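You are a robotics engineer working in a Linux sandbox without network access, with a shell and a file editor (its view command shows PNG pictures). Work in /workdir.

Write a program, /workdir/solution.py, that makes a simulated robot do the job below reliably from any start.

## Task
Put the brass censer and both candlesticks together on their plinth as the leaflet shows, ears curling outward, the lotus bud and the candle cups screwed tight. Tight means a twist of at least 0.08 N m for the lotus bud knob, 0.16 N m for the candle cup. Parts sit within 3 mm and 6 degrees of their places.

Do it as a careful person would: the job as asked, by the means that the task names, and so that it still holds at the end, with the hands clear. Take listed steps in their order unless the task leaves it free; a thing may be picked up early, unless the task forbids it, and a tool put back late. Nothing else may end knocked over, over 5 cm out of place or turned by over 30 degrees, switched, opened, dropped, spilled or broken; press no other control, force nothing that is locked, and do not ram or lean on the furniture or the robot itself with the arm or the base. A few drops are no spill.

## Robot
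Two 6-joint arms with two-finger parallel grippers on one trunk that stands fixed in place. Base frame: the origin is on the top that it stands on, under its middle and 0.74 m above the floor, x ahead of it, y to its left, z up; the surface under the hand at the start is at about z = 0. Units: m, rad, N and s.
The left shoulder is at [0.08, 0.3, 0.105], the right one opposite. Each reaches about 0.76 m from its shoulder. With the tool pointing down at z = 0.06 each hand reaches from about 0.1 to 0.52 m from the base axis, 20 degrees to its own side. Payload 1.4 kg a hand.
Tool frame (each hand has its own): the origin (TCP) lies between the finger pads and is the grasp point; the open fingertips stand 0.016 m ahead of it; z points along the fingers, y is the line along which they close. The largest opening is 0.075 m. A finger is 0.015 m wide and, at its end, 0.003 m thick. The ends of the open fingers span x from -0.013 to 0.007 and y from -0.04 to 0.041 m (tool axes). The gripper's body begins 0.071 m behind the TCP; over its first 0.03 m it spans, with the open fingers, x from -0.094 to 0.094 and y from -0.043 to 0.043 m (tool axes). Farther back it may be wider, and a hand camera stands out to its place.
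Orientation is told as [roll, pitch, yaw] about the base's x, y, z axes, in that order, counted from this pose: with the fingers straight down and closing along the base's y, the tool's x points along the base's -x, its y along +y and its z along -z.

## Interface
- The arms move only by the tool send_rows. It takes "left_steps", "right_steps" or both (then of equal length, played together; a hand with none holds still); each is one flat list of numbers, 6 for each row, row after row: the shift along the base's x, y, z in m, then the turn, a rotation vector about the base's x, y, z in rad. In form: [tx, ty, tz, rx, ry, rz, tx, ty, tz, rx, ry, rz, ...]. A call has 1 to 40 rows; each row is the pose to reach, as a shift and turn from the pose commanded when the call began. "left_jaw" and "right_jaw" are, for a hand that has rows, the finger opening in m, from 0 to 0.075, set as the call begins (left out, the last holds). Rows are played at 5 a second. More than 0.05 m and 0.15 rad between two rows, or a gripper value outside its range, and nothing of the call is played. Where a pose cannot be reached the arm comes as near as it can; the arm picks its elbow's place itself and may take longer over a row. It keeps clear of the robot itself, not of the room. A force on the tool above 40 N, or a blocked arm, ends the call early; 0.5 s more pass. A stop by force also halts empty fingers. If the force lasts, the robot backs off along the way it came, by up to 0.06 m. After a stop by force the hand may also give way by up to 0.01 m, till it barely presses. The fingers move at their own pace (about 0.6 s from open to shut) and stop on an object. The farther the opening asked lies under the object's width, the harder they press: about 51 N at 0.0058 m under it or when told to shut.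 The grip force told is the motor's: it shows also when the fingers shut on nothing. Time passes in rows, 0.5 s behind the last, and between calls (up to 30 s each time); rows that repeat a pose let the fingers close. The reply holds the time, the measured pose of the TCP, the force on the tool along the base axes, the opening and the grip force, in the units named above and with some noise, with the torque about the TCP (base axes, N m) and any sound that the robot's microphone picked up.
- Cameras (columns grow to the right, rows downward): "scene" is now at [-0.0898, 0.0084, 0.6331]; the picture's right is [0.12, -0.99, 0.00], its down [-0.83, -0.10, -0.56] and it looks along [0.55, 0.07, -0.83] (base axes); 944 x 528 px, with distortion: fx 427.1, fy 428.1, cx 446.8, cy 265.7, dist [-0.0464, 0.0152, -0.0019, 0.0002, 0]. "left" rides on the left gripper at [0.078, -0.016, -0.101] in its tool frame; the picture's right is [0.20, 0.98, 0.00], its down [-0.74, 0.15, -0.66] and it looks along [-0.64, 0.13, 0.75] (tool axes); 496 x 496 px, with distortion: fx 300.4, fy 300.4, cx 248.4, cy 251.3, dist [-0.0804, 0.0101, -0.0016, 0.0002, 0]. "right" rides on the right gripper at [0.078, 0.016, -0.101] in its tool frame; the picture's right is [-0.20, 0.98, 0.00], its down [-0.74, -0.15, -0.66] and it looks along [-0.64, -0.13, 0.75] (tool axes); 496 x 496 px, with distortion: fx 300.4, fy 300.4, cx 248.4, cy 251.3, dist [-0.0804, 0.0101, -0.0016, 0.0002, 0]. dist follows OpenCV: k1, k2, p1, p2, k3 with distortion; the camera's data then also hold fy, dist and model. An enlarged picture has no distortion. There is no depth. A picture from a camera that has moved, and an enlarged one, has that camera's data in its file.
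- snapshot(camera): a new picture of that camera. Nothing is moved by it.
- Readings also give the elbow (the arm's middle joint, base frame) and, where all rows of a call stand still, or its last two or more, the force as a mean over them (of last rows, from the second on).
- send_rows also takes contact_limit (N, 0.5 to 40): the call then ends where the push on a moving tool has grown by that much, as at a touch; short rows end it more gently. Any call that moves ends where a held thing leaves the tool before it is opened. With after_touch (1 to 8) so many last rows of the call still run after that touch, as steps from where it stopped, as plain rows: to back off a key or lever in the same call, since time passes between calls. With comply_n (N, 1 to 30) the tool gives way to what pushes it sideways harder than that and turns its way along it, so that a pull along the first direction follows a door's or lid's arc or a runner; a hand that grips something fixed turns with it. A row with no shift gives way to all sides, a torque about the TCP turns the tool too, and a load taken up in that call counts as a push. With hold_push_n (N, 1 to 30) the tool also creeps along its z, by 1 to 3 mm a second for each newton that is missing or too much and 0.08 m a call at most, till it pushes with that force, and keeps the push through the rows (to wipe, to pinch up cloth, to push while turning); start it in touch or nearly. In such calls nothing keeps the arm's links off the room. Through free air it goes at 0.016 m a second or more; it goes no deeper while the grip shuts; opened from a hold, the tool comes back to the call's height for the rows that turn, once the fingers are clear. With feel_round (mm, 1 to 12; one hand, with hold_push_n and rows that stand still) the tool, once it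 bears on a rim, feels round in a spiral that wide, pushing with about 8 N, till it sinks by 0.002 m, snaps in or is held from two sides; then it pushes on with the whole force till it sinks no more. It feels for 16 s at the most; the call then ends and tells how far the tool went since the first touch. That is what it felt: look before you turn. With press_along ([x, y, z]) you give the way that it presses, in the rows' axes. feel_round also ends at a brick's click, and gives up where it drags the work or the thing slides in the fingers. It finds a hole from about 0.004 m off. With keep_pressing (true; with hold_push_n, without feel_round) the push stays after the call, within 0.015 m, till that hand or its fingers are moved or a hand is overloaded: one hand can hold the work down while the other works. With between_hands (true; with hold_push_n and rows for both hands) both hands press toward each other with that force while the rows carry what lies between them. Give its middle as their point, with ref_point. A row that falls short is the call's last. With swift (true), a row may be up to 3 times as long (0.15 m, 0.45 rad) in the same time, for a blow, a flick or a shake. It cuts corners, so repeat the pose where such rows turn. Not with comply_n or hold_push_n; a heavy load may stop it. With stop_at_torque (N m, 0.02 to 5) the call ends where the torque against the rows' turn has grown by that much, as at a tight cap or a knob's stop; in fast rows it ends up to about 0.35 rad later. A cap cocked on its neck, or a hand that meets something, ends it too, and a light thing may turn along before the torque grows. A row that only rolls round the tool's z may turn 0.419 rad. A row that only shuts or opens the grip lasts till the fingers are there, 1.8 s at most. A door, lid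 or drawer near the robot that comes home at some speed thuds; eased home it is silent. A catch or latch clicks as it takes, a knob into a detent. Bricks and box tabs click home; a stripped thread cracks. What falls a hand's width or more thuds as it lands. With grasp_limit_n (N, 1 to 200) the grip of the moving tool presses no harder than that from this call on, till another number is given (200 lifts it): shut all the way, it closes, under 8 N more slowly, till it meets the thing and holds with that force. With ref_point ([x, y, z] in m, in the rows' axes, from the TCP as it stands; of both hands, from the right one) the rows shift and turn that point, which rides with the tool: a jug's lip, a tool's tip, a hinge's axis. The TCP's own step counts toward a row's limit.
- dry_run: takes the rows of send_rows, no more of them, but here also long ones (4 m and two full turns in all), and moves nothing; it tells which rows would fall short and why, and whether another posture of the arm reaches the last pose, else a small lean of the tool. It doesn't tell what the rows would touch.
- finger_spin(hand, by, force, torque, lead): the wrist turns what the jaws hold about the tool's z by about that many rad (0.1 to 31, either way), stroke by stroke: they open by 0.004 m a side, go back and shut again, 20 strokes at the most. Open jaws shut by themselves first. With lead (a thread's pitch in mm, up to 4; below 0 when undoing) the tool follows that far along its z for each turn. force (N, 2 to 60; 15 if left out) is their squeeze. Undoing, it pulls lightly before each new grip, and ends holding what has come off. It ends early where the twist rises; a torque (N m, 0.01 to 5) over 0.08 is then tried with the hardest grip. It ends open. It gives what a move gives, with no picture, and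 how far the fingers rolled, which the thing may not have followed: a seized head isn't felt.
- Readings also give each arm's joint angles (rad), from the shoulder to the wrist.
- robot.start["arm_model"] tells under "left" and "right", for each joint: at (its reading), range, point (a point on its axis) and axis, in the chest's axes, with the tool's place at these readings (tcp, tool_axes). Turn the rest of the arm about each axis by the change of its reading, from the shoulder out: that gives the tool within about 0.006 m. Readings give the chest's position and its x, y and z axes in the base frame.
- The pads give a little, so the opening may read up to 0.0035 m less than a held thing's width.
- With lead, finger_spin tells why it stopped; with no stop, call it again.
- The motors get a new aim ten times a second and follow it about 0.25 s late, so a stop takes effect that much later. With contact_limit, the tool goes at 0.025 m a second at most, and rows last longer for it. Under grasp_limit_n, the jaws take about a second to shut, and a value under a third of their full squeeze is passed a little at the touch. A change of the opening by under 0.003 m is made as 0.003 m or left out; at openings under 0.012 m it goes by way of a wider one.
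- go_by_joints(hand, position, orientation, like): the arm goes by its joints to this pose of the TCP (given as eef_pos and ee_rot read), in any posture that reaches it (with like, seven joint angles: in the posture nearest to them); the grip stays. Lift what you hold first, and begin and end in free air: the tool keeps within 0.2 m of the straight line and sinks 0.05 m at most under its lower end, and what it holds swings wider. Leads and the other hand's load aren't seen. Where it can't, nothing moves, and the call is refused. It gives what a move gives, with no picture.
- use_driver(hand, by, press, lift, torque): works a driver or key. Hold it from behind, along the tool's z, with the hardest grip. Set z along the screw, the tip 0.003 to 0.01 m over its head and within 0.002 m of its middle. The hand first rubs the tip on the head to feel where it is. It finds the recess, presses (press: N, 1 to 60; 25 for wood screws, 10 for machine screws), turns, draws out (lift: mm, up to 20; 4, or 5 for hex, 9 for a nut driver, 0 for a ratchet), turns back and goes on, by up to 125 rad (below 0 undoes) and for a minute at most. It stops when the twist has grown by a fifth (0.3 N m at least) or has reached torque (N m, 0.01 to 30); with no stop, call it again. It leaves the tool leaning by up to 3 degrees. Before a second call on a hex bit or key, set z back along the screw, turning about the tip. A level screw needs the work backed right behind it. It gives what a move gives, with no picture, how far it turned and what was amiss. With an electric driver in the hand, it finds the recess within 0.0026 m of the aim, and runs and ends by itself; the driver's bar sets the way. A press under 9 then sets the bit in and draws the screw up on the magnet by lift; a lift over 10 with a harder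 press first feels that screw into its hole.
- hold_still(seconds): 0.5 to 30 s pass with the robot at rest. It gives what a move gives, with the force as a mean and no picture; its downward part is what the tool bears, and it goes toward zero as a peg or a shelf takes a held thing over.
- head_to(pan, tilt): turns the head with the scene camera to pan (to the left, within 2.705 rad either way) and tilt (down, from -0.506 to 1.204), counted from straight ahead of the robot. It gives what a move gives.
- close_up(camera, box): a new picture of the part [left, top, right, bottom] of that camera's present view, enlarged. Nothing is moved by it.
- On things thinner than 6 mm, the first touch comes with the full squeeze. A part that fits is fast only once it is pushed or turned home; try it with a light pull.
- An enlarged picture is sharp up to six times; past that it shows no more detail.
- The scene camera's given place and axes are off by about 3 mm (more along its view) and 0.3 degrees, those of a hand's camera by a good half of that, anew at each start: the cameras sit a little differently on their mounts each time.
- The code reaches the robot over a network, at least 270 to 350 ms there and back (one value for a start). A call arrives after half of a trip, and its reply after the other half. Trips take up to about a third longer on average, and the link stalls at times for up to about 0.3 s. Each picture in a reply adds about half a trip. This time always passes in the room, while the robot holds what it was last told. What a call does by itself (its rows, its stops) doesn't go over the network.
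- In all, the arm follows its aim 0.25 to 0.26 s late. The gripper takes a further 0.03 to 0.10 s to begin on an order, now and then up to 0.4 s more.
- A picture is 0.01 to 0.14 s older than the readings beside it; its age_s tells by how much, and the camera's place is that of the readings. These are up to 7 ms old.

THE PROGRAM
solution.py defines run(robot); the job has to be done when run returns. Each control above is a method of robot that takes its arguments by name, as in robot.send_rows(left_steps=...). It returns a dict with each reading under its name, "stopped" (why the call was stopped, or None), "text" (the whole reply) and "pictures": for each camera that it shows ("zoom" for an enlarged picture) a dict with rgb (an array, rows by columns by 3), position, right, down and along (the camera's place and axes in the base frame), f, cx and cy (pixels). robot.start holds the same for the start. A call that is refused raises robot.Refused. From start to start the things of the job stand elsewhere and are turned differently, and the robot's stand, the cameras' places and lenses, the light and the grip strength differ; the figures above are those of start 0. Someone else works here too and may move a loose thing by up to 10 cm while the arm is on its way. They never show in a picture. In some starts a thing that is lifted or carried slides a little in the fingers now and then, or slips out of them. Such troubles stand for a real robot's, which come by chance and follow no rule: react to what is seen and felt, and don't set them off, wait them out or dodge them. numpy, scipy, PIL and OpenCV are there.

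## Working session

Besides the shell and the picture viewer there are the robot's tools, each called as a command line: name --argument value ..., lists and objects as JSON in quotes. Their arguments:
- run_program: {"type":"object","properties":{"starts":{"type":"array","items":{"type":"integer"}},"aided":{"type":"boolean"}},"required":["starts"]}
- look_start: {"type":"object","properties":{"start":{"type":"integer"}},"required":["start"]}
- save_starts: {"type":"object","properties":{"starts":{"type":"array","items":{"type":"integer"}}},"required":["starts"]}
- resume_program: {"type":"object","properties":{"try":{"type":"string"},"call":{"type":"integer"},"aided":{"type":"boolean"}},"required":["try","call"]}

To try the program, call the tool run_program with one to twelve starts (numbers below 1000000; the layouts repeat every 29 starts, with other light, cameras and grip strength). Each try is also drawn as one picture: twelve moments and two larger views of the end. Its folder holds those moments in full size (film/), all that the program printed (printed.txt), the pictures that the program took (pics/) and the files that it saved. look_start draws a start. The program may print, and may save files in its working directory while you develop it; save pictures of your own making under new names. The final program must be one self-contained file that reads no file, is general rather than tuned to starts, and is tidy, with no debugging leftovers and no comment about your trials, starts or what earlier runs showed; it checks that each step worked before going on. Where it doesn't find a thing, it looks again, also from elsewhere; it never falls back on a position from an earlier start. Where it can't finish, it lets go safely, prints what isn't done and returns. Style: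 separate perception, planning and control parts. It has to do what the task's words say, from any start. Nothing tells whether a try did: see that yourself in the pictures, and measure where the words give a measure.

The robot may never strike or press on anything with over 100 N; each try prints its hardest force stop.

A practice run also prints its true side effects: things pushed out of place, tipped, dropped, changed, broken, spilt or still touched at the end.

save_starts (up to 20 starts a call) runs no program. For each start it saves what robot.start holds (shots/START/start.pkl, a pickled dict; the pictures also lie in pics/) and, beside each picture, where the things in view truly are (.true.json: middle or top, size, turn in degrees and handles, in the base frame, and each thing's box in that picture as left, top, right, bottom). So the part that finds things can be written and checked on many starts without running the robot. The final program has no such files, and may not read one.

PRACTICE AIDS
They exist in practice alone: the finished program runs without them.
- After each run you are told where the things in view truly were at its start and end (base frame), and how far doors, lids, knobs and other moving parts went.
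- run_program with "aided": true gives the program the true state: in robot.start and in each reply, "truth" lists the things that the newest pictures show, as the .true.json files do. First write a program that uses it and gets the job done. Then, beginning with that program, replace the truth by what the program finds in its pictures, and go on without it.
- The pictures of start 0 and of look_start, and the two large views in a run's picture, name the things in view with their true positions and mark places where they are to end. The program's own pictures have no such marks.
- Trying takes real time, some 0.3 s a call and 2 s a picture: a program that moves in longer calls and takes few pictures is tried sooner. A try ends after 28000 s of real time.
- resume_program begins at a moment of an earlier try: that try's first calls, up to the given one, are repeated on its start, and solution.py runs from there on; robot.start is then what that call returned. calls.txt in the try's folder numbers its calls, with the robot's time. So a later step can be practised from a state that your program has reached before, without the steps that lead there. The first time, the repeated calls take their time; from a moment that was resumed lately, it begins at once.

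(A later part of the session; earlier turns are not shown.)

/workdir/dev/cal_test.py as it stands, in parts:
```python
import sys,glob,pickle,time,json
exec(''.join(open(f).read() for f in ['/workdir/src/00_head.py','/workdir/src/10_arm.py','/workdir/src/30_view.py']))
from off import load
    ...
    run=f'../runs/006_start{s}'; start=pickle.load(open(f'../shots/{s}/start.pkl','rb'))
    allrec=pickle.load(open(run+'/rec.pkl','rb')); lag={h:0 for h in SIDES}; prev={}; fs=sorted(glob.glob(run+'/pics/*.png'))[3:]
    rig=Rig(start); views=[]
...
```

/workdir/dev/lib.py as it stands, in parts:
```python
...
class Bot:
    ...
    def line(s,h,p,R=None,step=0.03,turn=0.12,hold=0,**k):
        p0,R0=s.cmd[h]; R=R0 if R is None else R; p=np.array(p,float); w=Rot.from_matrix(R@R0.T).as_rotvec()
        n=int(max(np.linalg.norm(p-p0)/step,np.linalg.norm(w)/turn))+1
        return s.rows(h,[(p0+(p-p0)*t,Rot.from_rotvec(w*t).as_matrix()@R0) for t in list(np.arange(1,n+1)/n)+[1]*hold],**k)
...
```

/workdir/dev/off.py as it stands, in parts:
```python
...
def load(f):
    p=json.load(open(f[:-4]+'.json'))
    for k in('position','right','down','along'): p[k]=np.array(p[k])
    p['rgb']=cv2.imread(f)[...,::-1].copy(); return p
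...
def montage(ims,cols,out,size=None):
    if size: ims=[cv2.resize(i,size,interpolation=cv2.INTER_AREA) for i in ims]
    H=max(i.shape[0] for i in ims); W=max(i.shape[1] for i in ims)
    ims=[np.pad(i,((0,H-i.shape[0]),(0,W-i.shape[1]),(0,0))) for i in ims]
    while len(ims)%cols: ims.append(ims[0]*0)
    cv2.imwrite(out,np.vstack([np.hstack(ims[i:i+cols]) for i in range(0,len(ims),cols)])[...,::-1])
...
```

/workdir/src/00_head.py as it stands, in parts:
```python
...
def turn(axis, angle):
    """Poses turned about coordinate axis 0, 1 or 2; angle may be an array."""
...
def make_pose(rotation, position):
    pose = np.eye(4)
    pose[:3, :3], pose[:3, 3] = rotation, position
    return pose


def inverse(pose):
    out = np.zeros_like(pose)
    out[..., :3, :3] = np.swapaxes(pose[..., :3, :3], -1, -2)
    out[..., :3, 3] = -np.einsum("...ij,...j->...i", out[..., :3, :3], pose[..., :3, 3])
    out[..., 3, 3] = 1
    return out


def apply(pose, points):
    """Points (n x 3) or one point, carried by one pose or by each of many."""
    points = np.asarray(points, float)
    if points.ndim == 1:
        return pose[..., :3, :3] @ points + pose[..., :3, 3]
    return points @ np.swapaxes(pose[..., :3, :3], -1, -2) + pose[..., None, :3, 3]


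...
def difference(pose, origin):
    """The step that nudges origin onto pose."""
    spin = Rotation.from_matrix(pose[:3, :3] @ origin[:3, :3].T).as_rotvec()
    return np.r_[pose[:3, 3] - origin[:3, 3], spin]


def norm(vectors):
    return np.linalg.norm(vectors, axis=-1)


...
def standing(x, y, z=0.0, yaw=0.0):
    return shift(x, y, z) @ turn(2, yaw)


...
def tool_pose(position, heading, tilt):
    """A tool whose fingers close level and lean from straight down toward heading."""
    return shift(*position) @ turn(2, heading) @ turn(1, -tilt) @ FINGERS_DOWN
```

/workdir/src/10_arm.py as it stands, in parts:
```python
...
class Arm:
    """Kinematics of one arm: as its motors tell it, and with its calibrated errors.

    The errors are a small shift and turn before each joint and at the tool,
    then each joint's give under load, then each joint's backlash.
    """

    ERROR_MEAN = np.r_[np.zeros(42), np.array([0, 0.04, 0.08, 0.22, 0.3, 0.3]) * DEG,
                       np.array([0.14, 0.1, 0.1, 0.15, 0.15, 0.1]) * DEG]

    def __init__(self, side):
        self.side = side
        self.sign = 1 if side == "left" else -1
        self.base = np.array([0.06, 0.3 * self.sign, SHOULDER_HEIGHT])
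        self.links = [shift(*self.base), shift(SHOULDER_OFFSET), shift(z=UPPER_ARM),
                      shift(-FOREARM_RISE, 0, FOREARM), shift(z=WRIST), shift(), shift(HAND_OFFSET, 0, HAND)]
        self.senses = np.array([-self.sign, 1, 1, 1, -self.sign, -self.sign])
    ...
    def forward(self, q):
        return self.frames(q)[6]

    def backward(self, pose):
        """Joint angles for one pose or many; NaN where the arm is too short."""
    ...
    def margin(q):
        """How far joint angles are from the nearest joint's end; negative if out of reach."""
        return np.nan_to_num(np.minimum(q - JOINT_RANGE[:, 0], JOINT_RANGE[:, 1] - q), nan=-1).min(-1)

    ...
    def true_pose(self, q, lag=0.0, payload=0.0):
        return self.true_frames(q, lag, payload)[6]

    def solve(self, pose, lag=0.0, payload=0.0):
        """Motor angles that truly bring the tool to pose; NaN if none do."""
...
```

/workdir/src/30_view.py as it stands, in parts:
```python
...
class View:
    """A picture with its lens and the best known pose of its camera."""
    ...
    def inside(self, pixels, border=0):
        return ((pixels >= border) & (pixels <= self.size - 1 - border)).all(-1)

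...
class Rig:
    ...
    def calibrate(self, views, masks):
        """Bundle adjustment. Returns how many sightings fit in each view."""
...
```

```bash
cd /workdir/src; python3 - <<'EOF'
s=open('10_arm.py').read()
s=s.replace("ERROR_MEAN = np.r_[np.zeros(42), np.array([0, 0.04, 0.08, 0.22, 0.3, 0.3]) * DEG,\n                       np.array([0.14, 0.1, 0.1, 0.15, 0.15, 0.1]) * DEG]",
"ERROR_MEAN = np.r_[np.zeros(4), -0.9, np.zeros(37), [0, 0.04, 0.07, 0.21, 0.35, 0.3],\n                       [0.14, 0.1, 0.1, 0.15, 0.12, 0.1]] * DEG")
open('10_arm.py','w').write(s)
EOF
cat > 60_drive.py <<'EOF'
# =============================================================================
# Control: moving and looking
# =============================================================================

def eased(count):
    """Fractions of a way in count rows that start and end slowly."""
    return (1 - np.cos(np.pi * np.arange(1, count + 1) / count)) / 2


class Driver:
    """Talks to the robot: keeps its readings and commands, moves hands, takes pictures."""

    BACKLASH = 0.0026

    def __init__(self, robot):
        self.robot = robot
        self.rig = Rig(robot.start)
        self.arms = self.rig.arms
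        self.readings = robot.start
        self.q = {side: self.arms[side].backward(self.read_pose(side)) for side in SIDES}
        self.command = dict(self.q)
        self.lag = dict.fromkeys(SIDES, 0.0)
        self.payload = dict.fromkeys(SIDES, 0.0)
        self.lenses = dict(robot.start["pictures"])
        self.scene_now = True

    def read_pose(self, side):
        spin = Rotation.from_euler("xyz", self.readings[side + "_ee_rot"]).as_matrix()
        return make_pose(spin, self.readings[side + "_eef_pos"]) @ FINGERS_DOWN

    def pose(self, side):
        """Where the tool truly is."""
        return self.arms[side].true_pose(self.q[side], self.lag[side], self.payload[side])

    def width(self, side):
        return self.readings[side + "_width"]

    def call(self, name, passed=None, **arguments):
        reply = getattr(self.robot, name)(**arguments)
        if "left_eef_pos" in reply:
            self.readings = reply
            for side in SIDES:
                q = self.arms[side].backward(self.read_pose(side))
                if np.isnan(q).any():
                    q = np.delete(reply[side + "_joint angles"], 2)
                turns = [a for a in (passed or {}).get(side, []) if abs(a - q[0]) > 0.02]
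                for step in np.diff([self.q[side][0], *turns, q[0]]):
                    self.lag[side] = float(np.clip(self.lag[side] - step / self.BACKLASH, -1, 1))
                self.q[side] = q
        return reply

    def play(self, paths, jaws=None, **options):
        """Plays rows of motor angles for one hand or both. Returns why it was stopped, if it was."""
        length = max(len(path) for path in paths.values())
        paths = {side: np.r_[path, np.tile(path[-1], (length - len(path), 1))] for side, path in paths.items()}
        for first in range(0, length, 40):
            arguments = dict(options)
            for side, path in paths.items():
                origin = self.arms[side].forward(self.command[side])
                rows = [difference(pose, origin) for pose in self.arms[side].forward(path[first:first + 40])]
                arguments[side + "_steps"] = np.ravel(rows).tolist()
                if jaws and side in jaws and first == 0:
                    arguments[side + "_jaw"] = float(jaws[side])
            reply = self.call("send_rows", {s: p[first:first + 40, 0] for s, p in paths.items()}, **arguments)
            for side, path in paths.items():
                self.command[side] = self.q[side] if reply["stopped"] else path[first:first + 40][-1]
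            if reply["stopped"]:
                return reply["stopped"]
        return None

    def rows_through(self, side, waypoints, speed=0.04):
        """Rows of motor angles along a joint-space polyline from the present command."""
        corners = np.r_[[self.command[side]], np.reshape(waypoints, (-1, 6))]
        dense = np.concatenate([np.linspace(a, b, 12, endpoint=False) for a, b in zip(corners, corners[1:])]
                               + [corners[-1:]])
        poses = self.arms[side].forward(dense)
        spins = Rotation.from_matrix(poses[1:, :3, :3] @ np.swapaxes(poses[:-1, :3, :3], 1, 2)).magnitude()
        cost = np.r_[0, np.cumsum(np.maximum(norm(np.diff(poses[:, :3, 3], axis=0)) / speed,
                                             spins / min(0.13, 6 * speed)) + 1e-9)]
        pace = np.minimum(1, 0.35 * np.minimum(*(lambda k: (k, k[::-1]))(np.arange(1.0, np.ceil(cost[-1]) + 3))))
        marks = np.cumsum(pace) / pace.sum() * cost[-1]
        if np.diff(np.r_[0, marks]).max() > 1.1:
            marks = eased(int(1.6 * cost[-1]) + 1) * cost[-1]
        return np.array([np.interp(marks, cost, column) for column in dense.T]).T

    def swing(self, side, waypoints, speed=0.04, jaw=None):
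        return self.play({side: self.rows_through(side, waypoints, speed)}, None if jaw is None else {side: jaw})

    def anchor(self, side):
        """Makes the robot's commanded pose equal to the one kept here."""
        pose = self.arms[side].forward(self.command[side])
        angles = Rotation.from_matrix((pose @ FINGERS_DOWN)[:3, :3]).as_euler("xyz")
        self.call("go_by_joints", hand=side, position=pose[:3, 3].tolist(), orientation=angles.tolist(),
                  like=np.insert(self.command[side], 2, 0).tolist())

    def set_jaw(self, side, width, rows=2, **options):
        return self.play({side: np.tile(self.command[side], (rows, 1))}, {side: width}, **options)

    def turn_head(self, pan, tilt):
        self.call("head_to", pan=float(pan), tilt=float(tilt))
        return self.snapshot("scene")

    def snapshot(self, camera):
        self.lenses[camera] = self.call("snapshot", camera=camera)["pictures"][camera]
        return self.rig.view(self.lenses[camera], camera, self.lag.get(camera, 0.0), self.payload.get(camera, 0.0))

    def wide_view(self, camera):
        """The camera's lens at its present pose, to work out what it would show."""
        view = self.rig.view(self.lenses[camera], camera)
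        if camera != "scene":
            view.pose = self.pose(camera) @ self.rig.mounts[camera]
        return view

    def close_up(self, camera, points, border=0.012):
        """An enlarged picture that holds the points, with a border (m) around them."""
        wide = self.wide_view(camera)
        pixels = wide.pixels(points)
        pixels = pixels[wide.inside(pixels, -40)]
        if not len(pixels):
            return None
        pad = border * wide.focal[0] / norm(np.mean(points, 0) - wide.pose[:3, 3])
        low, high = pixels.min(0) - pad, pixels.max(0) + pad
        half = np.minimum(np.maximum((high - low) / 2, wide.size.min() / 12), wide.size / 2)
        middle = np.clip((low + high) / 2, half, wide.size - half)
        box = np.round(np.r_[middle - half, middle + half]).astype(int).tolist()
        picture = self.call("close_up", camera=camera, box=box)["pictures"]["zoom"]
        return self.rig.view(picture, camera, self.lag.get(camera, 0.0), self.payload.get(camera, 0.0))


EOF
cd /workdir/dev; cat > rec.py <<'EOF'
import pickle, time, traceback
np.set_printoptions(precision=4,suppress=True,linewidth=200)
_LOG=open('log.txt','w')
_REC=None
def log(*a): print(f'[{_REC.n if _REC else 0} {_REC.clock if _REC else 0:.0f}s]',*a,file=_LOG,flush=True)
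class Recorder:
    def __init__(s,robot):
        global _REC; _REC=s
        s._r=robot; s.start=robot.start; s.Refused=robot.Refused; s.n=0; s.f=open('rec.pkl','wb'); s.truth=robot.start.get('truth'); s.clock=0
    def __getattr__(s,name):
        def f(**k):
            r=getattr(s._r,name)(**k); s.n+=1; s.clock=r.get('clock',s.clock)
            if r.get('truth'): s.truth=r['truth']
            pickle.dump(dict(n=s.n,name=name,args=k,reply={a:b for a,b in r.items() if a!='pictures'},npic=len(r['pictures'])),s.f); s.f.flush()
            extra=[l for l in r['text'].split('\n') if not l.startswith(('left_','right_','chest','clock','head pan','truth')) and 'joints allow' not in l]
            if r['stopped'] or (extra and name not in('snapshot','close_up')): log(name,'STOPPED' if r['stopped'] else 'says',r['stopped'],extra)
            return r
        return f
_VF=open('views.pkl','wb')
def keep(tag,view,**k):
    pickle.dump(dict(tag=tag,n=_REC.n,camera=view.camera,pose=view.pose,q=view.q,lag=view.lag,**k),_VF); _VF.flush()
EOF
cat > mk.sh <<'EOF'
#!/bin/bash
cd /workdir; cat src/[0-8]*.py dev/rec.py "$@" > solution.py; python3 -m py_compile solution.py; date
EOF
cat > tour.py <<'EOF'
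def quick_cal(d):
    paths={s:d.rows_through(s,[d.arms[s].backward(tool_pose([0.38,0.3*d.arms[s].sign,0.23],0,0.55))]) for s in SIDES}
    d.play(paths)
    for s in SIDES: d.anchor(s)
    park={s:d.arms[s].backward(tool_pose([0.13,0.58*d.arms[s].sign,0.27],1.3*d.arms[s].sign,0.7)) for s in SIDES}
    d.play({s:d.rows_through(s,[park[s]]) for s in SIDES})
    views=[d.turn_head(p,t) for p,t in[(0.4,0.75),(-0.4,0.75),(0,0.6),(0,0.95)]]
    views.append(d.close_up('scene',np.array([[0.55,0.25,0.1],[0.55,-0.25,0.1]]),0.05))
    rng=np.random.default_rng(2)
    for s in SIDES:
        arm=d.arms[s]; Q=[]
        while len(Q)<12:
            p=np.array([rng.uniform(0.15,0.42),arm.sign*rng.uniform(-0.05,0.55),rng.uniform(0.2,0.28)])
            q=arm.backward(tool_pose(p,np.arctan2(-p[1],0.6-p[0])+rng.normal()*0.5,rng.uniform(0.15,0.8))@turn(2,rng.normal()*0.4))
            if arm.margin(q)>0.1 and norm(p[:2]-arm.base[:2])>0.2: Q.append(q)
        for q in sorted(Q,key=lambda q:q[0]+rng.normal()*0.2): d.swing(s,[q]); views.append(d.snapshot(s))
        d.swing(s,[park[s]])
    m=np.zeros((496,496),np.uint8); m[:185]=1; m[:370,185:310]=1
    log(d.rig.calibrate(views,[None if v.camera=='scene' else m for v in views]))
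    pickle.dump(dict(errors={s:d.arms[s].errors for s in SIDES},head=d.rig.head_error,land=d.rig.landmarks),open('cal.pkl','wb'))
    return park,views
EOF
cat > t4.py <<'EOF'
def run(robot):
    robot=Recorder(robot); d=Driver(robot); park,views=quick_cal(d)
    for v in views: keep('cal',v)
    T=[t for t in robot.truth]; log(T)
    C=np.array([t['centre'] for t in T]); Rr=np.array([max(t['size'][:2])/2 if t['name']!='altar plinth' else 0 for t in T]); H=np.array([t['foot_top_z'][1] for t in T])
    for t in T: keep(t['name'],d.close_up('scene',np.array([t['centre']]),max(t['size'])*0.6),truth=t)
    pl=[t for t in T if t['name']=='altar plinth'][0]; P=standing(*pl['centre'][:2],0,np.radians(pl['yaw']))
    for x in(-0.125,0,0.125): keep('altar plinth',d.close_up('scene',apply(P,[[x,0,0.02]]),0.07),truth=pl)
    for s in SIDES:
        arm=d.arms[s]; seen=set()
        for t in T:
            c=np.array(t['centre'])
            if np.sign(c[1])!=arm.sign or t['name'] in seen: continue
            seen.add(t['name']); az=np.arctan2(c[1]-arm.base[1],c[0]-arm.base[0]); done=0; last=-9
            for da in(-0.7,-0.45,-0.2,0,0.2,0.45,0.7):
              if da-last<0.85: continue
              for tilt,z in((0.55,0.055),(0.45,0.09),(0.3,0.13),(0.3,0.18)):
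                back=max(t['size'])/2+0.07; a=az+da
                pose=tool_pose([c[0]-back*np.cos(a),c[1]-back*np.sin(a),z],a,tilt); q=arm.solve(pose)
                up=arm.solve(tool_pose([*pose[:2,3],0.23],a,0.6))
                pts=apply(pose,[[0,0.04,0.01],[0,-0.04,0.01],[0,0,0],[0.09,0,-0.1],[0.05,0,-0.09],[0,0.05,-0.08],[0,-0.05,-0.08]])
                bad=((norm(pts[:,None,:2]-C[None,:,:2])<Rr+0.03)&(pts[:,None,2]<H+0.025)).any()
                if min(arm.margin(q),arm.margin(up))<0.05 or bad or norm(pts[:,:2]-arm.base[:2]).min()<0.11 or norm(pts[:,:2]).min()<0.1: continue
                d.swing(s,[up,q]); keep('wide',d.snapshot(s))
                v=d.close_up(s,np.array([c]),max(t['size'])*0.65)
                if v: keep(t['name'],v,truth=t)
                d.swing(s,[up]); last=da; break
        d.swing(s,[park[s]])
    d.swing('right',[d.arms['right'].solve(tool_pose([0.3,-0.18,0.25],1.45,0.8))])
    for pose,jaw in[(tool_pose([0.32,0.05,0.26],0,0.6),0.075),(tool_pose([0.32,0.05,0.26],0,0.6),0.0),(tool_pose([0.3,0.05,0.26],-1.3,0.8),0.03),(tool_pose([0.3,0.05,0.26],-1.3,0.8),0.075)]:
        d.swing('left',[d.arms['left'].solve(pose)],jaw=jaw); d.set_jaw('left',jaw)
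        k=dict(tool=d.pose('left'),width=d.width('left'))
        keep('grip',d.snapshot('right'),**k); keep('grip',d.close_up('right',apply(pose,[[0,0,-0.04]]),0.075),**k); keep('grip',d.close_up('scene',apply(pose,[[0,0,-0.08]]),0.13),**k); keep('grip',d.snapshot('left'),**k)
EOF
./mk.sh dev/tour.py dev/t4.py
```

```text
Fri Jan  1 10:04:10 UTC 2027
```

run_program --starts '[9,4]' --aided true

```text
start 9: the program ran to its end; ended at 278 s after 173 calls; force stops 0; side effects: none; picture: runs/007_start9/film.png
truly, at the start (base frame, m): altar plinth middle [0.272, 0.0, 0.013], turned -90.0 degrees; censer stand middle [0.453, 0.013, 0.028], turned -133.0 degrees; censer bowl middle [0.225, 0.308, 0.038], turned -78.0 degrees; censer ear middle [0.295, -0.25, 0.048], turned -79.0 degrees; censer ear middle [0.339, -0.242, 0.048], turned -79.0 degrees; censer lid middle [0.172, -0.434, 0.022], turned -85.0 degrees; candlestick foot middle [0.147, 0.038, 0.074], turned -80.0 degrees; drip pan middle [0.543, 0.396, 0.008], turned -103.0 degrees; plain neck middle [0.358, 0.313, 0.019], turned 87.0 degrees; candlestick foot middle [0.401, -0.336, 0.074], turned -142.0 degrees; fluted stem middle [0.113, -0.16, 0.025], turned -70.0 degrees; drip pan middle [0.557, -0.367, 0.008], turned 107.0 degrees; plain neck middle [0.381, -0.157, 0.019], turned -63.0 degrees; candle cup middle [0.426, 0.423, 0.017], turned 80.0 degrees; candle cup middle [0.479, -0.235, 0.017], turned -40.0 degrees; ear block middle [0.315, -0.236, 0.013], turned -79.0 degrees
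truly, at the end (base frame, m): altar plinth middle [0.272, 0.0, 0.013], turned -90.0 degrees; censer stand middle [0.395, 0.034, 0.028], turned -132.0 degrees; censer bowl middle [0.225, 0.308, 0.038], turned -78.0 degrees; censer ear middle [0.295, -0.25, 0.048], turned -79.0 degrees; censer ear middle [0.339, -0.242, 0.048], turned -79.0 degrees; censer lid middle [0.172, -0.434, 0.022], turned -85.0 degrees; candlestick foot middle [0.147, 0.038, 0.074], turned -80.0 degrees; fluted stem middle [0.216, 0.46, 0.025], turned -129.0 degrees; drip pan middle [0.543, 0.396, 0.008], turned -103.0 degrees; plain neck middle [0.358, 0.313, 0.019], turned 87.0 degrees; candlestick foot middle [0.401, -0.336, 0.074], turned -142.0 degrees; fluted stem middle [0.113, -0.16, 0.025], turned -70.0 degrees; drip pan middle [0.557, -0.367, 0.008], turned 107.0 degrees; plain neck middle [0.381, -0.157, 0.019], turned -63.0 degrees; lotus bud knob middle [0.383, -0.555, 0.013], turned -67.0 degrees; candle cup middle [0.426, 0.423, 0.017], turned 80.0 degrees

start 4: the program ran to its end; ended at 234 s after 156 calls; force stops 0; side effects: none; picture: runs/007_start4/film.png
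truly, at the start (base frame, m): altar plinth middle [0.31, 0.167, 0.013], turned -88.0 degrees; censer stand middle [0.419, 0.175, 0.028], turned -92.0 degrees; censer bowl middle [0.471, 0.605, 0.038], turned 2.0 degrees; censer ear middle [0.246, -0.132, 0.048], turned -100.0 degrees; censer ear middle [0.29, -0.14, 0.048], turned -100.0 degrees; censer lid middle [0.401, -0.083, 0.022], turned -82.0 degrees; candlestick foot middle [0.417, 0.413, 0.074], turned 11.0 degrees; fluted stem middle [0.105, 0.624, 0.025], turned 57.0 degrees; drip pan middle [0.221, 0.446, 0.008], turned -137.0 degrees; plain neck middle [0.261, 0.582, 0.019], turned 97.0 degrees; candlestick foot middle [0.431, 0.061, 0.074], turned -2.0 degrees; fluted stem middle [0.083, -0.085, 0.025], turned -57.0 degrees; drip pan middle [0.3, -0.235, 0.008], turned -105.0 degrees; plain neck middle [0.513, -0.157, 0.019], turned -44.0 degrees; lotus bud knob middle [0.205, -0.339, 0.013], turned -65.0 degrees; candle cup middle [0.2, 0.568, 0.017], turned 109.0 degrees
truly, at the end (base frame, m): altar plinth middle [0.31, 0.167, 0.013], turned -88.0 degrees; censer stand middle [0.419, 0.175, 0.028], turned -92.0 degrees; censer bowl middle [0.471, 0.605, 0.038], turned 2.0 degrees; censer ear middle [0.246, -0.132, 0.048], turned -100.0 degrees; censer ear middle [0.29, -0.14, 0.048], turned -100.0 degrees; censer lid middle [0.401, -0.083, 0.022], turned -82.0 degrees; candlestick foot middle [0.417, 0.413, 0.074], turned 11.0 degrees; fluted stem middle [0.105, 0.624, 0.025], turned 57.0 degrees; drip pan middle [0.221, 0.446, 0.008], turned -137.0 degrees; plain neck middle [0.261, 0.582, 0.019], turned 97.0 degrees; candlestick foot middle [0.431, 0.061, 0.074], turned -2.0 degrees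; fluted stem middle [0.083, -0.085, 0.025], turned -57.0 degrees; drip pan middle [0.3, -0.235, 0.008], turned -105.0 degrees; plain neck middle [0.513, -0.157, 0.019], turned -44.0 degrees; lotus bud knob middle [0.205, -0.339, 0.013], turned -65.0 degrees; candle cup middle [0.2, 0.568, 0.017], turned 109.0 degrees
```

```bash
cd /workdir/dev; cat > ofl.py <<'EOF'
import sys,glob,pickle,time,json,os
for f in sorted(glob.glob('/workdir/src/[0-8]*.py')): exec(compile(open(f).read(),f,'exec'))
from off import load,montage,things
np.set_printoptions(precision=4,suppress=True,linewidth=220)
def loadall(f):
    o=[]
    with open(f,'rb') as h:
        while True:
            try: o.append(pickle.load(h))
            except EOFError: return o
def rundir(r):
    return r if '/' in r else glob.glob(f'/workdir/runs/{r}')[0]
def picfiles(run):
    rec=loadall(run+'/rec.pkl'); fs=sorted(glob.glob(run+'/pics/*.png'),key=lambda f:int(os.path.basename(f).split('_')[0])); n=sum(r['npic'] for r in rec)
    fs=[f for f in fs if not os.path.basename(f).startswith('000_')]; M={};k=0
    for r in rec:
        if r['npic'] and k<len(fs): M[r['n']]=fs[k]
        k+=r['npic']
    return M
def kept(run,tags=None):
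    run=rundir(run); M=picfiles(run); o=[]
    for k in loadall(run+'/views.pkl'):
        if k['tag']=='cal' or (tags and k['tag'] not in tags) or k['n'] not in M: continue
        v=View(load(M[k['n']]),k['camera'],k['pose'],k['q'],k['lag']); v.info=k; v.tag=k['tag']; o.append(v)
    return o
def upright(v,im=None):
    im=v.rgb if im is None else im
    return im if v.camera=='scene' else im[::-1,::-1]
def label(im,t):
    im=np.ascontiguousarray(im); cv2.putText(im,str(t),(4,18),0,0.6,(0,255,0),2); return im
EOF
cat > /tmp/a.py <<'EOF'
exec(open('/workdir/dev/ofl.py').read())
V=[v for r in('007_start9','007_start4') for v in kept(r) if v.camera!='scene' and v.tag not in('wide','grip')]
print([(i,v.tag,v.rgb.shape[:2]) for i,v in enumerate(V)])
montage([label(upright(v),i) for i,v in enumerate(V)],8,'/tmp/a.png',(250,250))
EOF
python3 /tmp/a.py; head -c 400 ../runs/007_start9/log.txt; grep -c . ../runs/007_start9/log.txt
```

```text
[63 107s] [234 267 220 247 215 119 199 216 200  75 133 209 266 229 259 104 140  61 198 210 208  85  47 148  96 246 162 240 224]
[63 107s] [{'name': 'altar plinth', 'centre': [0.272, 0.0, 0.013], 'size': [0.36, 0.11, 0.025], 'yaw': -90.0, 'tilt': 0, 'foot_top_z': [0.0, 0.025]}, {'name': 'censer stand', 'centre': [0.453, 0.013, 0.028], 'size': [0.08, 0.056, 0.055], 'yaw': -133.0, 'tilt': 0, 'foot_to2Traceback (most recent call last):
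  File "/tmp/a.py", line 1, in <module>
    exec(open('/workdir/dev/ofl.py').read())
    ~~~~^^^^^^^^^^^^^^^^^^^^^^^^^^^^^^^^^^^^
  File "<string>", line 3, in <module>
ModuleNotFoundError: No module named 'off'
```

View /tmp/a.png

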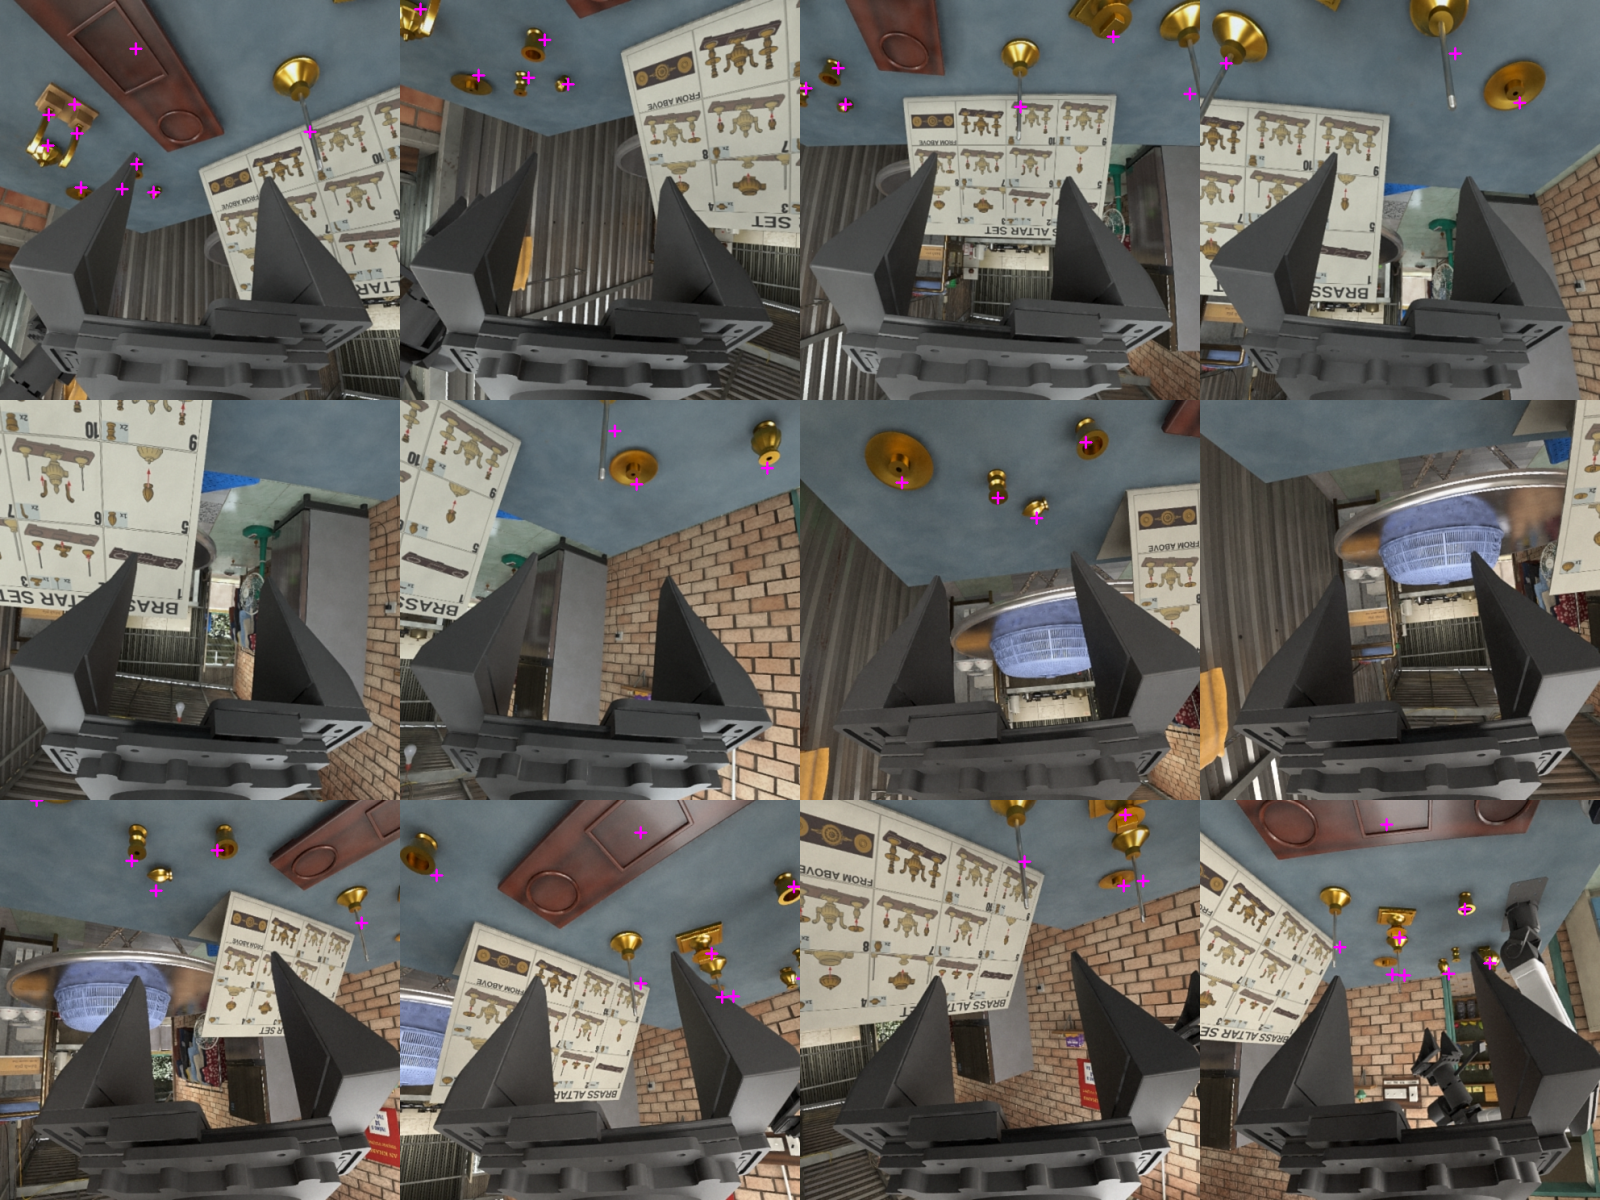

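```bash
cd /workdir/dev; sed -i '1a sys.path.insert(0,"/workdir/dev")' ofl.py; rm -f /tmp/a.png; python3 /tmp/a.py
```

```text
[(0, 'censer stand', (496, 496)), (1, 'censer stand', (496, 496)), (2, 'drip pan', (496, 496)), (3, 'drip pan', (496, 496)), (4, 'plain neck', (496, 496)), (5, 'plain neck', (496, 496)), (6, 'candle cup', (496, 496)), (7, 'candle cup', (496, 496)), (8, 'candlestick foot', (496, 496)), (9, 'candlestick foot', (496, 496)), (10, 'drip pan', (496, 496)), (11, 'plain neck', (496, 496)), (12, 'plain neck', (496, 496)), (13, 'lotus bud knob', (496, 496)), (14, 'lotus bud knob', (496, 496)), (15, 'candle cup', (496, 496)), (16, 'censer stand', (496, 496)), (17, 'censer stand', (496, 496)), (18, 'censer bowl', (496, 496)), (19, 'censer bowl', (496, 496)), (20, 'candlestick foot', (496, 496)), (21, 'candlestick foot', (496, 496)), (22, 'fluted stem', (496, 496)), (23, 'fluted stem', (496, 496)), (24, 'censer lid', (496, 496)), (25, 'censer lid', (496, 496)), (26, 'plain neck', (496, 496)), (27, 'plain neck', (496, 496))]
```

View /tmp/a.png

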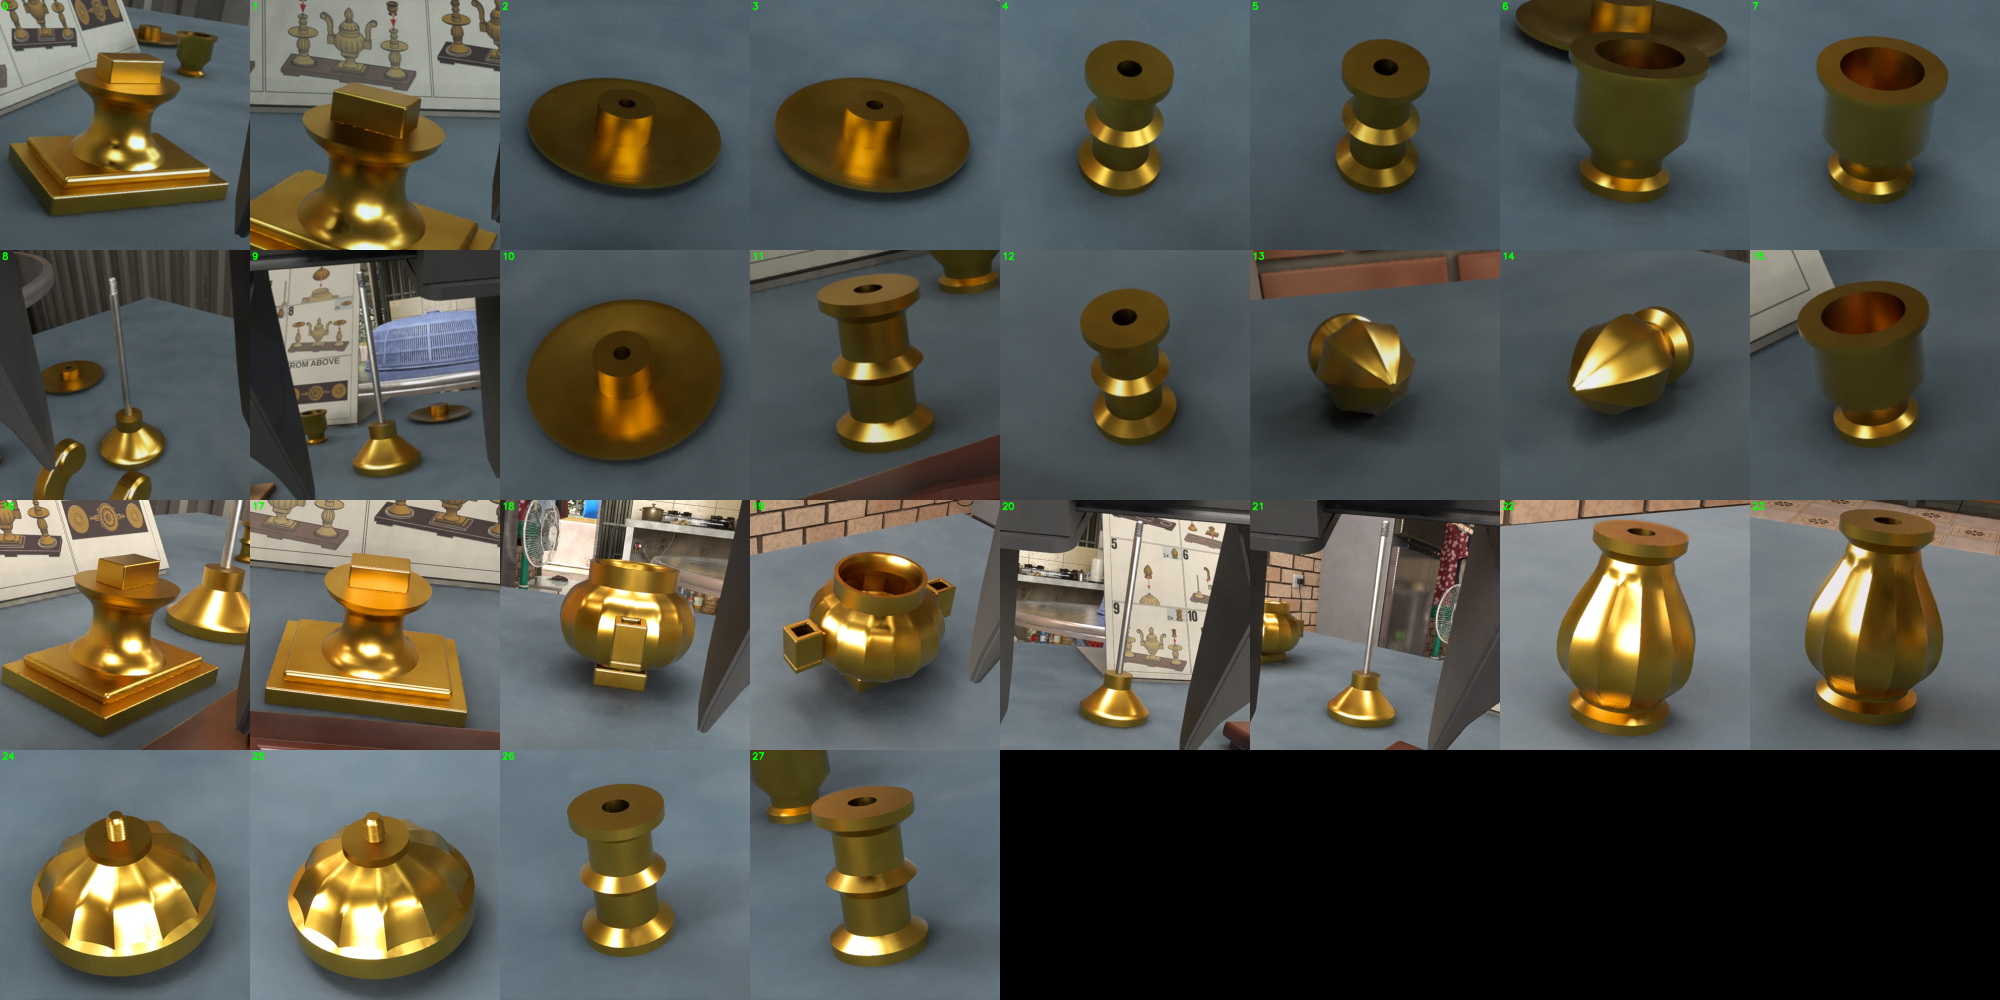

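```bash
cd /workdir/dev; cat > /tmp/a.py <<'EOF'
exec(open('/workdir/dev/ofl.py').read())
V=kept('007_start4',['grip'])
def ortho(v,T,y,s=4):
    xs=np.arange(-130,130,1/s)*MM; zs=np.arange(-210,40,1/s)*MM
    X,Z=np.meshgrid(xs,zs); P=apply(T,np.stack([X,X*0+y,Z],-1).reshape(-1,3)); u=v.pixels(P).reshape(*X.shape,2).astype(np.float32)
    im=cv2.remap(v.rgb,u[...,0],u[...,1],cv2.INTER_LINEAR); im=(255*(im/255.)**0.6).astype(np.uint8)
    for k in range(-120,130,20): cv2.line(im,(int((k+130)*s),0),(int((k+130)*s),2000),(0,255,0),1); cv2.putText(im,str(k),(int((k+130)*s)+2,12),0,0.45,(255,0,0),1)
    for k in range(-200,40,20): cv2.line(im,(0,int((k+210)*s)),(2000,int((k+210)*s)),(0,255,0),1); cv2.putText(im,str(k),(2,int((k+210)*s)-2),0,0.45,(255,0,0),1)
    return im
ims=[ortho(V[4],V[4].info['tool'],0,3),ortho(V[5],V[5].info['tool'],0,3)]
montage(ims,2,'/tmp/a.png')
montage([(255*(upright(V[i])/255.)**0.7).astype(np.uint8) for i in(1,9,13,7)],4,'/tmp/b.png')
print([v.info['width'] for v in V[::4]], apply(inverse(V[4].info['tool']),V[4].pose[:3,3]))
EOF
python3 /tmp/a.py
```

```text
[0.0752, 0.0, 0.03, 0.0752] [ 0.0425 -0.3558 -0.0327]
```

View /tmp/a.png

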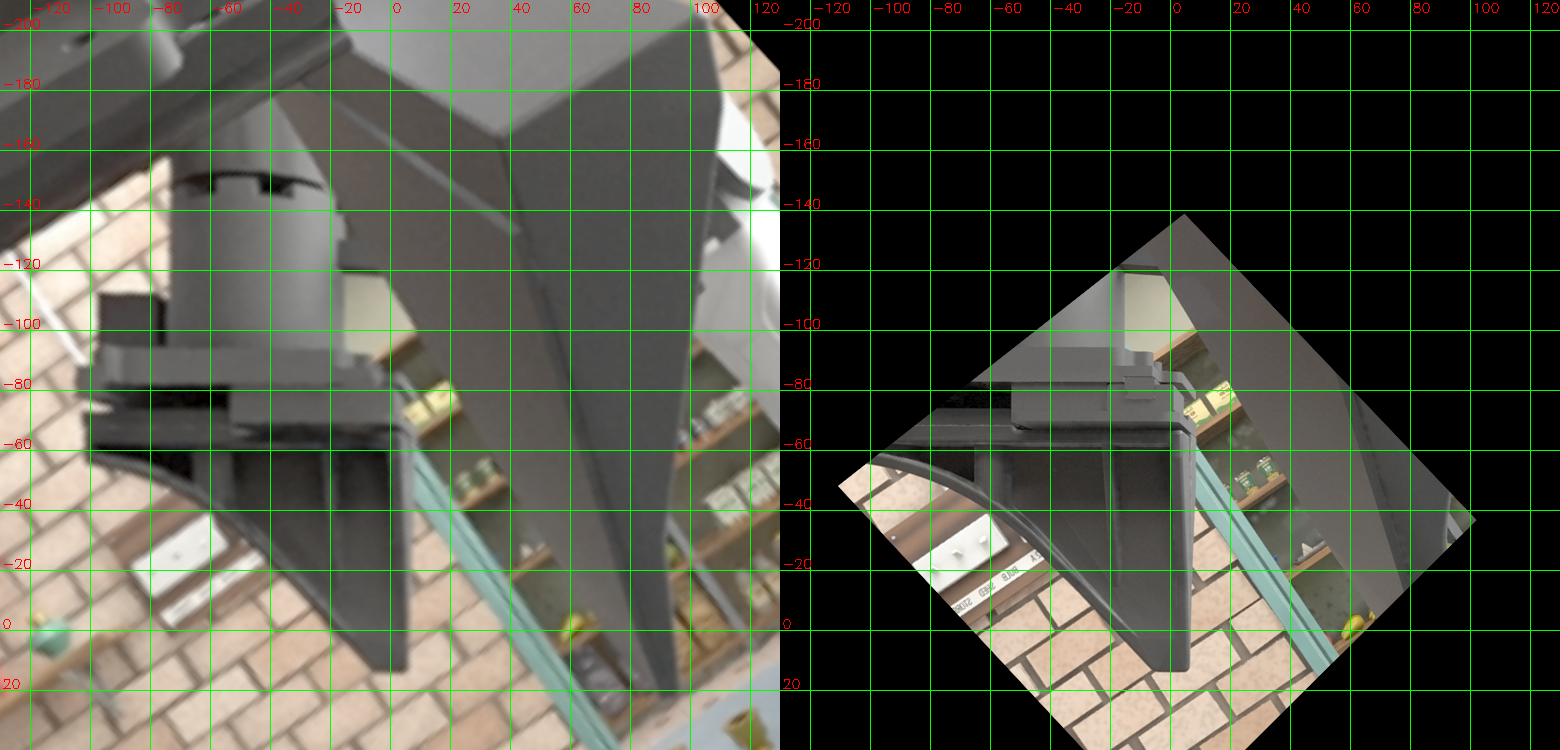

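View /tmp/b.png

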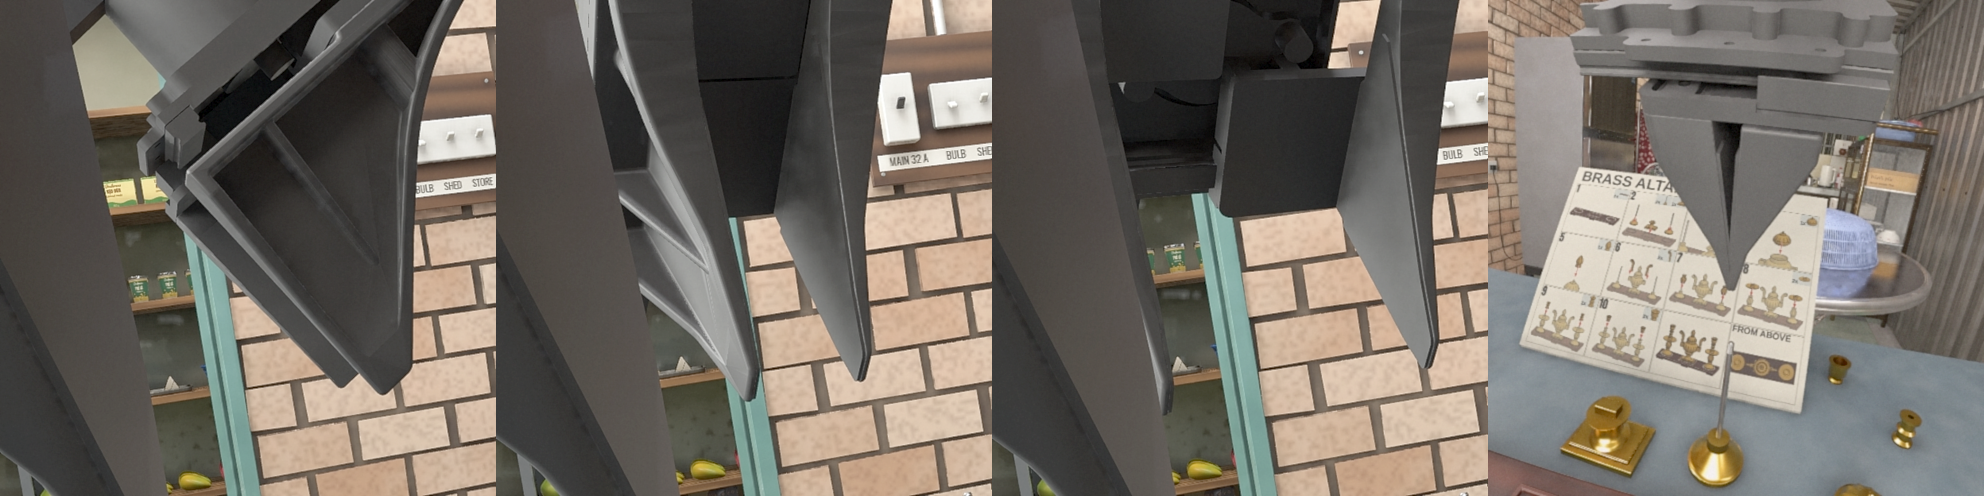

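```bash
cd /workdir/dev; cat >> ofl.py <<'EOF'
def ortho(v,T,xr,zr,s,grid=5,gam=0.7):
    xs=np.arange(xr[0],xr[1],1/s)*MM; zs=np.arange(zr[1],zr[0],-1/s)*MM
    X,Z=np.meshgrid(xs,zs); P=apply(T,np.stack([X,X*0,Z],-1).reshape(-1,3)); u=v.pixels(P).reshape(*X.shape,2).astype(np.float32)
    im=cv2.remap(v.rgb,u[...,0],u[...,1],cv2.INTER_CUBIC); im=(255*(im/255.)**gam).astype(np.uint8); g=im.copy()
    for k in range(-200,200,grid):
        x=int((k-xr[0])*s); y=int((zr[1]-k)*s); cv2.line(g,(x,0),(x,3000),(0,255,255),1); cv2.line(g,(0,y),(3000,y),(0,255,255),1)
    im=cv2.addWeighted(im,0.7,g,0.3,0)
    for k in range(-200,200,grid*2):
        x=int((k-xr[0])*s); y=int((zr[1]-k)*s); cv2.putText(im,str(k),(x-6,12),0,0.45,(255,0,0),1); cv2.putText(im,str(k),(2,y+4),0,0.45,(255,0,0),1)
    return im
def facing(v,c):
    d=np.array(c[:2])-v.pose[:2,3]; return standing(c[0],c[1],0,np.arctan2(d[1],d[0])-np.pi/2)
EOF
cat > /tmp/a.py <<'EOF'
exec(open('/workdir/dev/ofl.py').read())
V=[v for r in('007_start9','007_start4') for v in kept(r) if v.camera!='scene' and v.tag not in('wide','grip')]
ims=[]
for i,w,h in[(17,45,62),(18,50,82),(20,35,50),(23,30,56),(25,35,50),(11,24,44),(6,24,44),(2,45,40)]:
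    v=V[i]; c=v.info['truth']['centre']; s=480/max(2*w,h+10); ims.append(ortho(v,facing(v,c),(-w,w),(-10,h),s))
    d=v.pose[:3,3]-c; print(v.tag,round(norm(d),3),round(np.degrees(np.arcsin(d[2]/norm(d)))))
montage(ims,4,'/tmp/a.png')
EOF
python3 /tmp/a.py
```

```text
censer stand 0.255 28
censer bowl 0.259 14
candlestick foot 0.265 6
fluted stem 0.23 20
censer lid 0.275 42
plain neck 0.224 21
candle cup 0.223 22
drip pan 0.262 32
```

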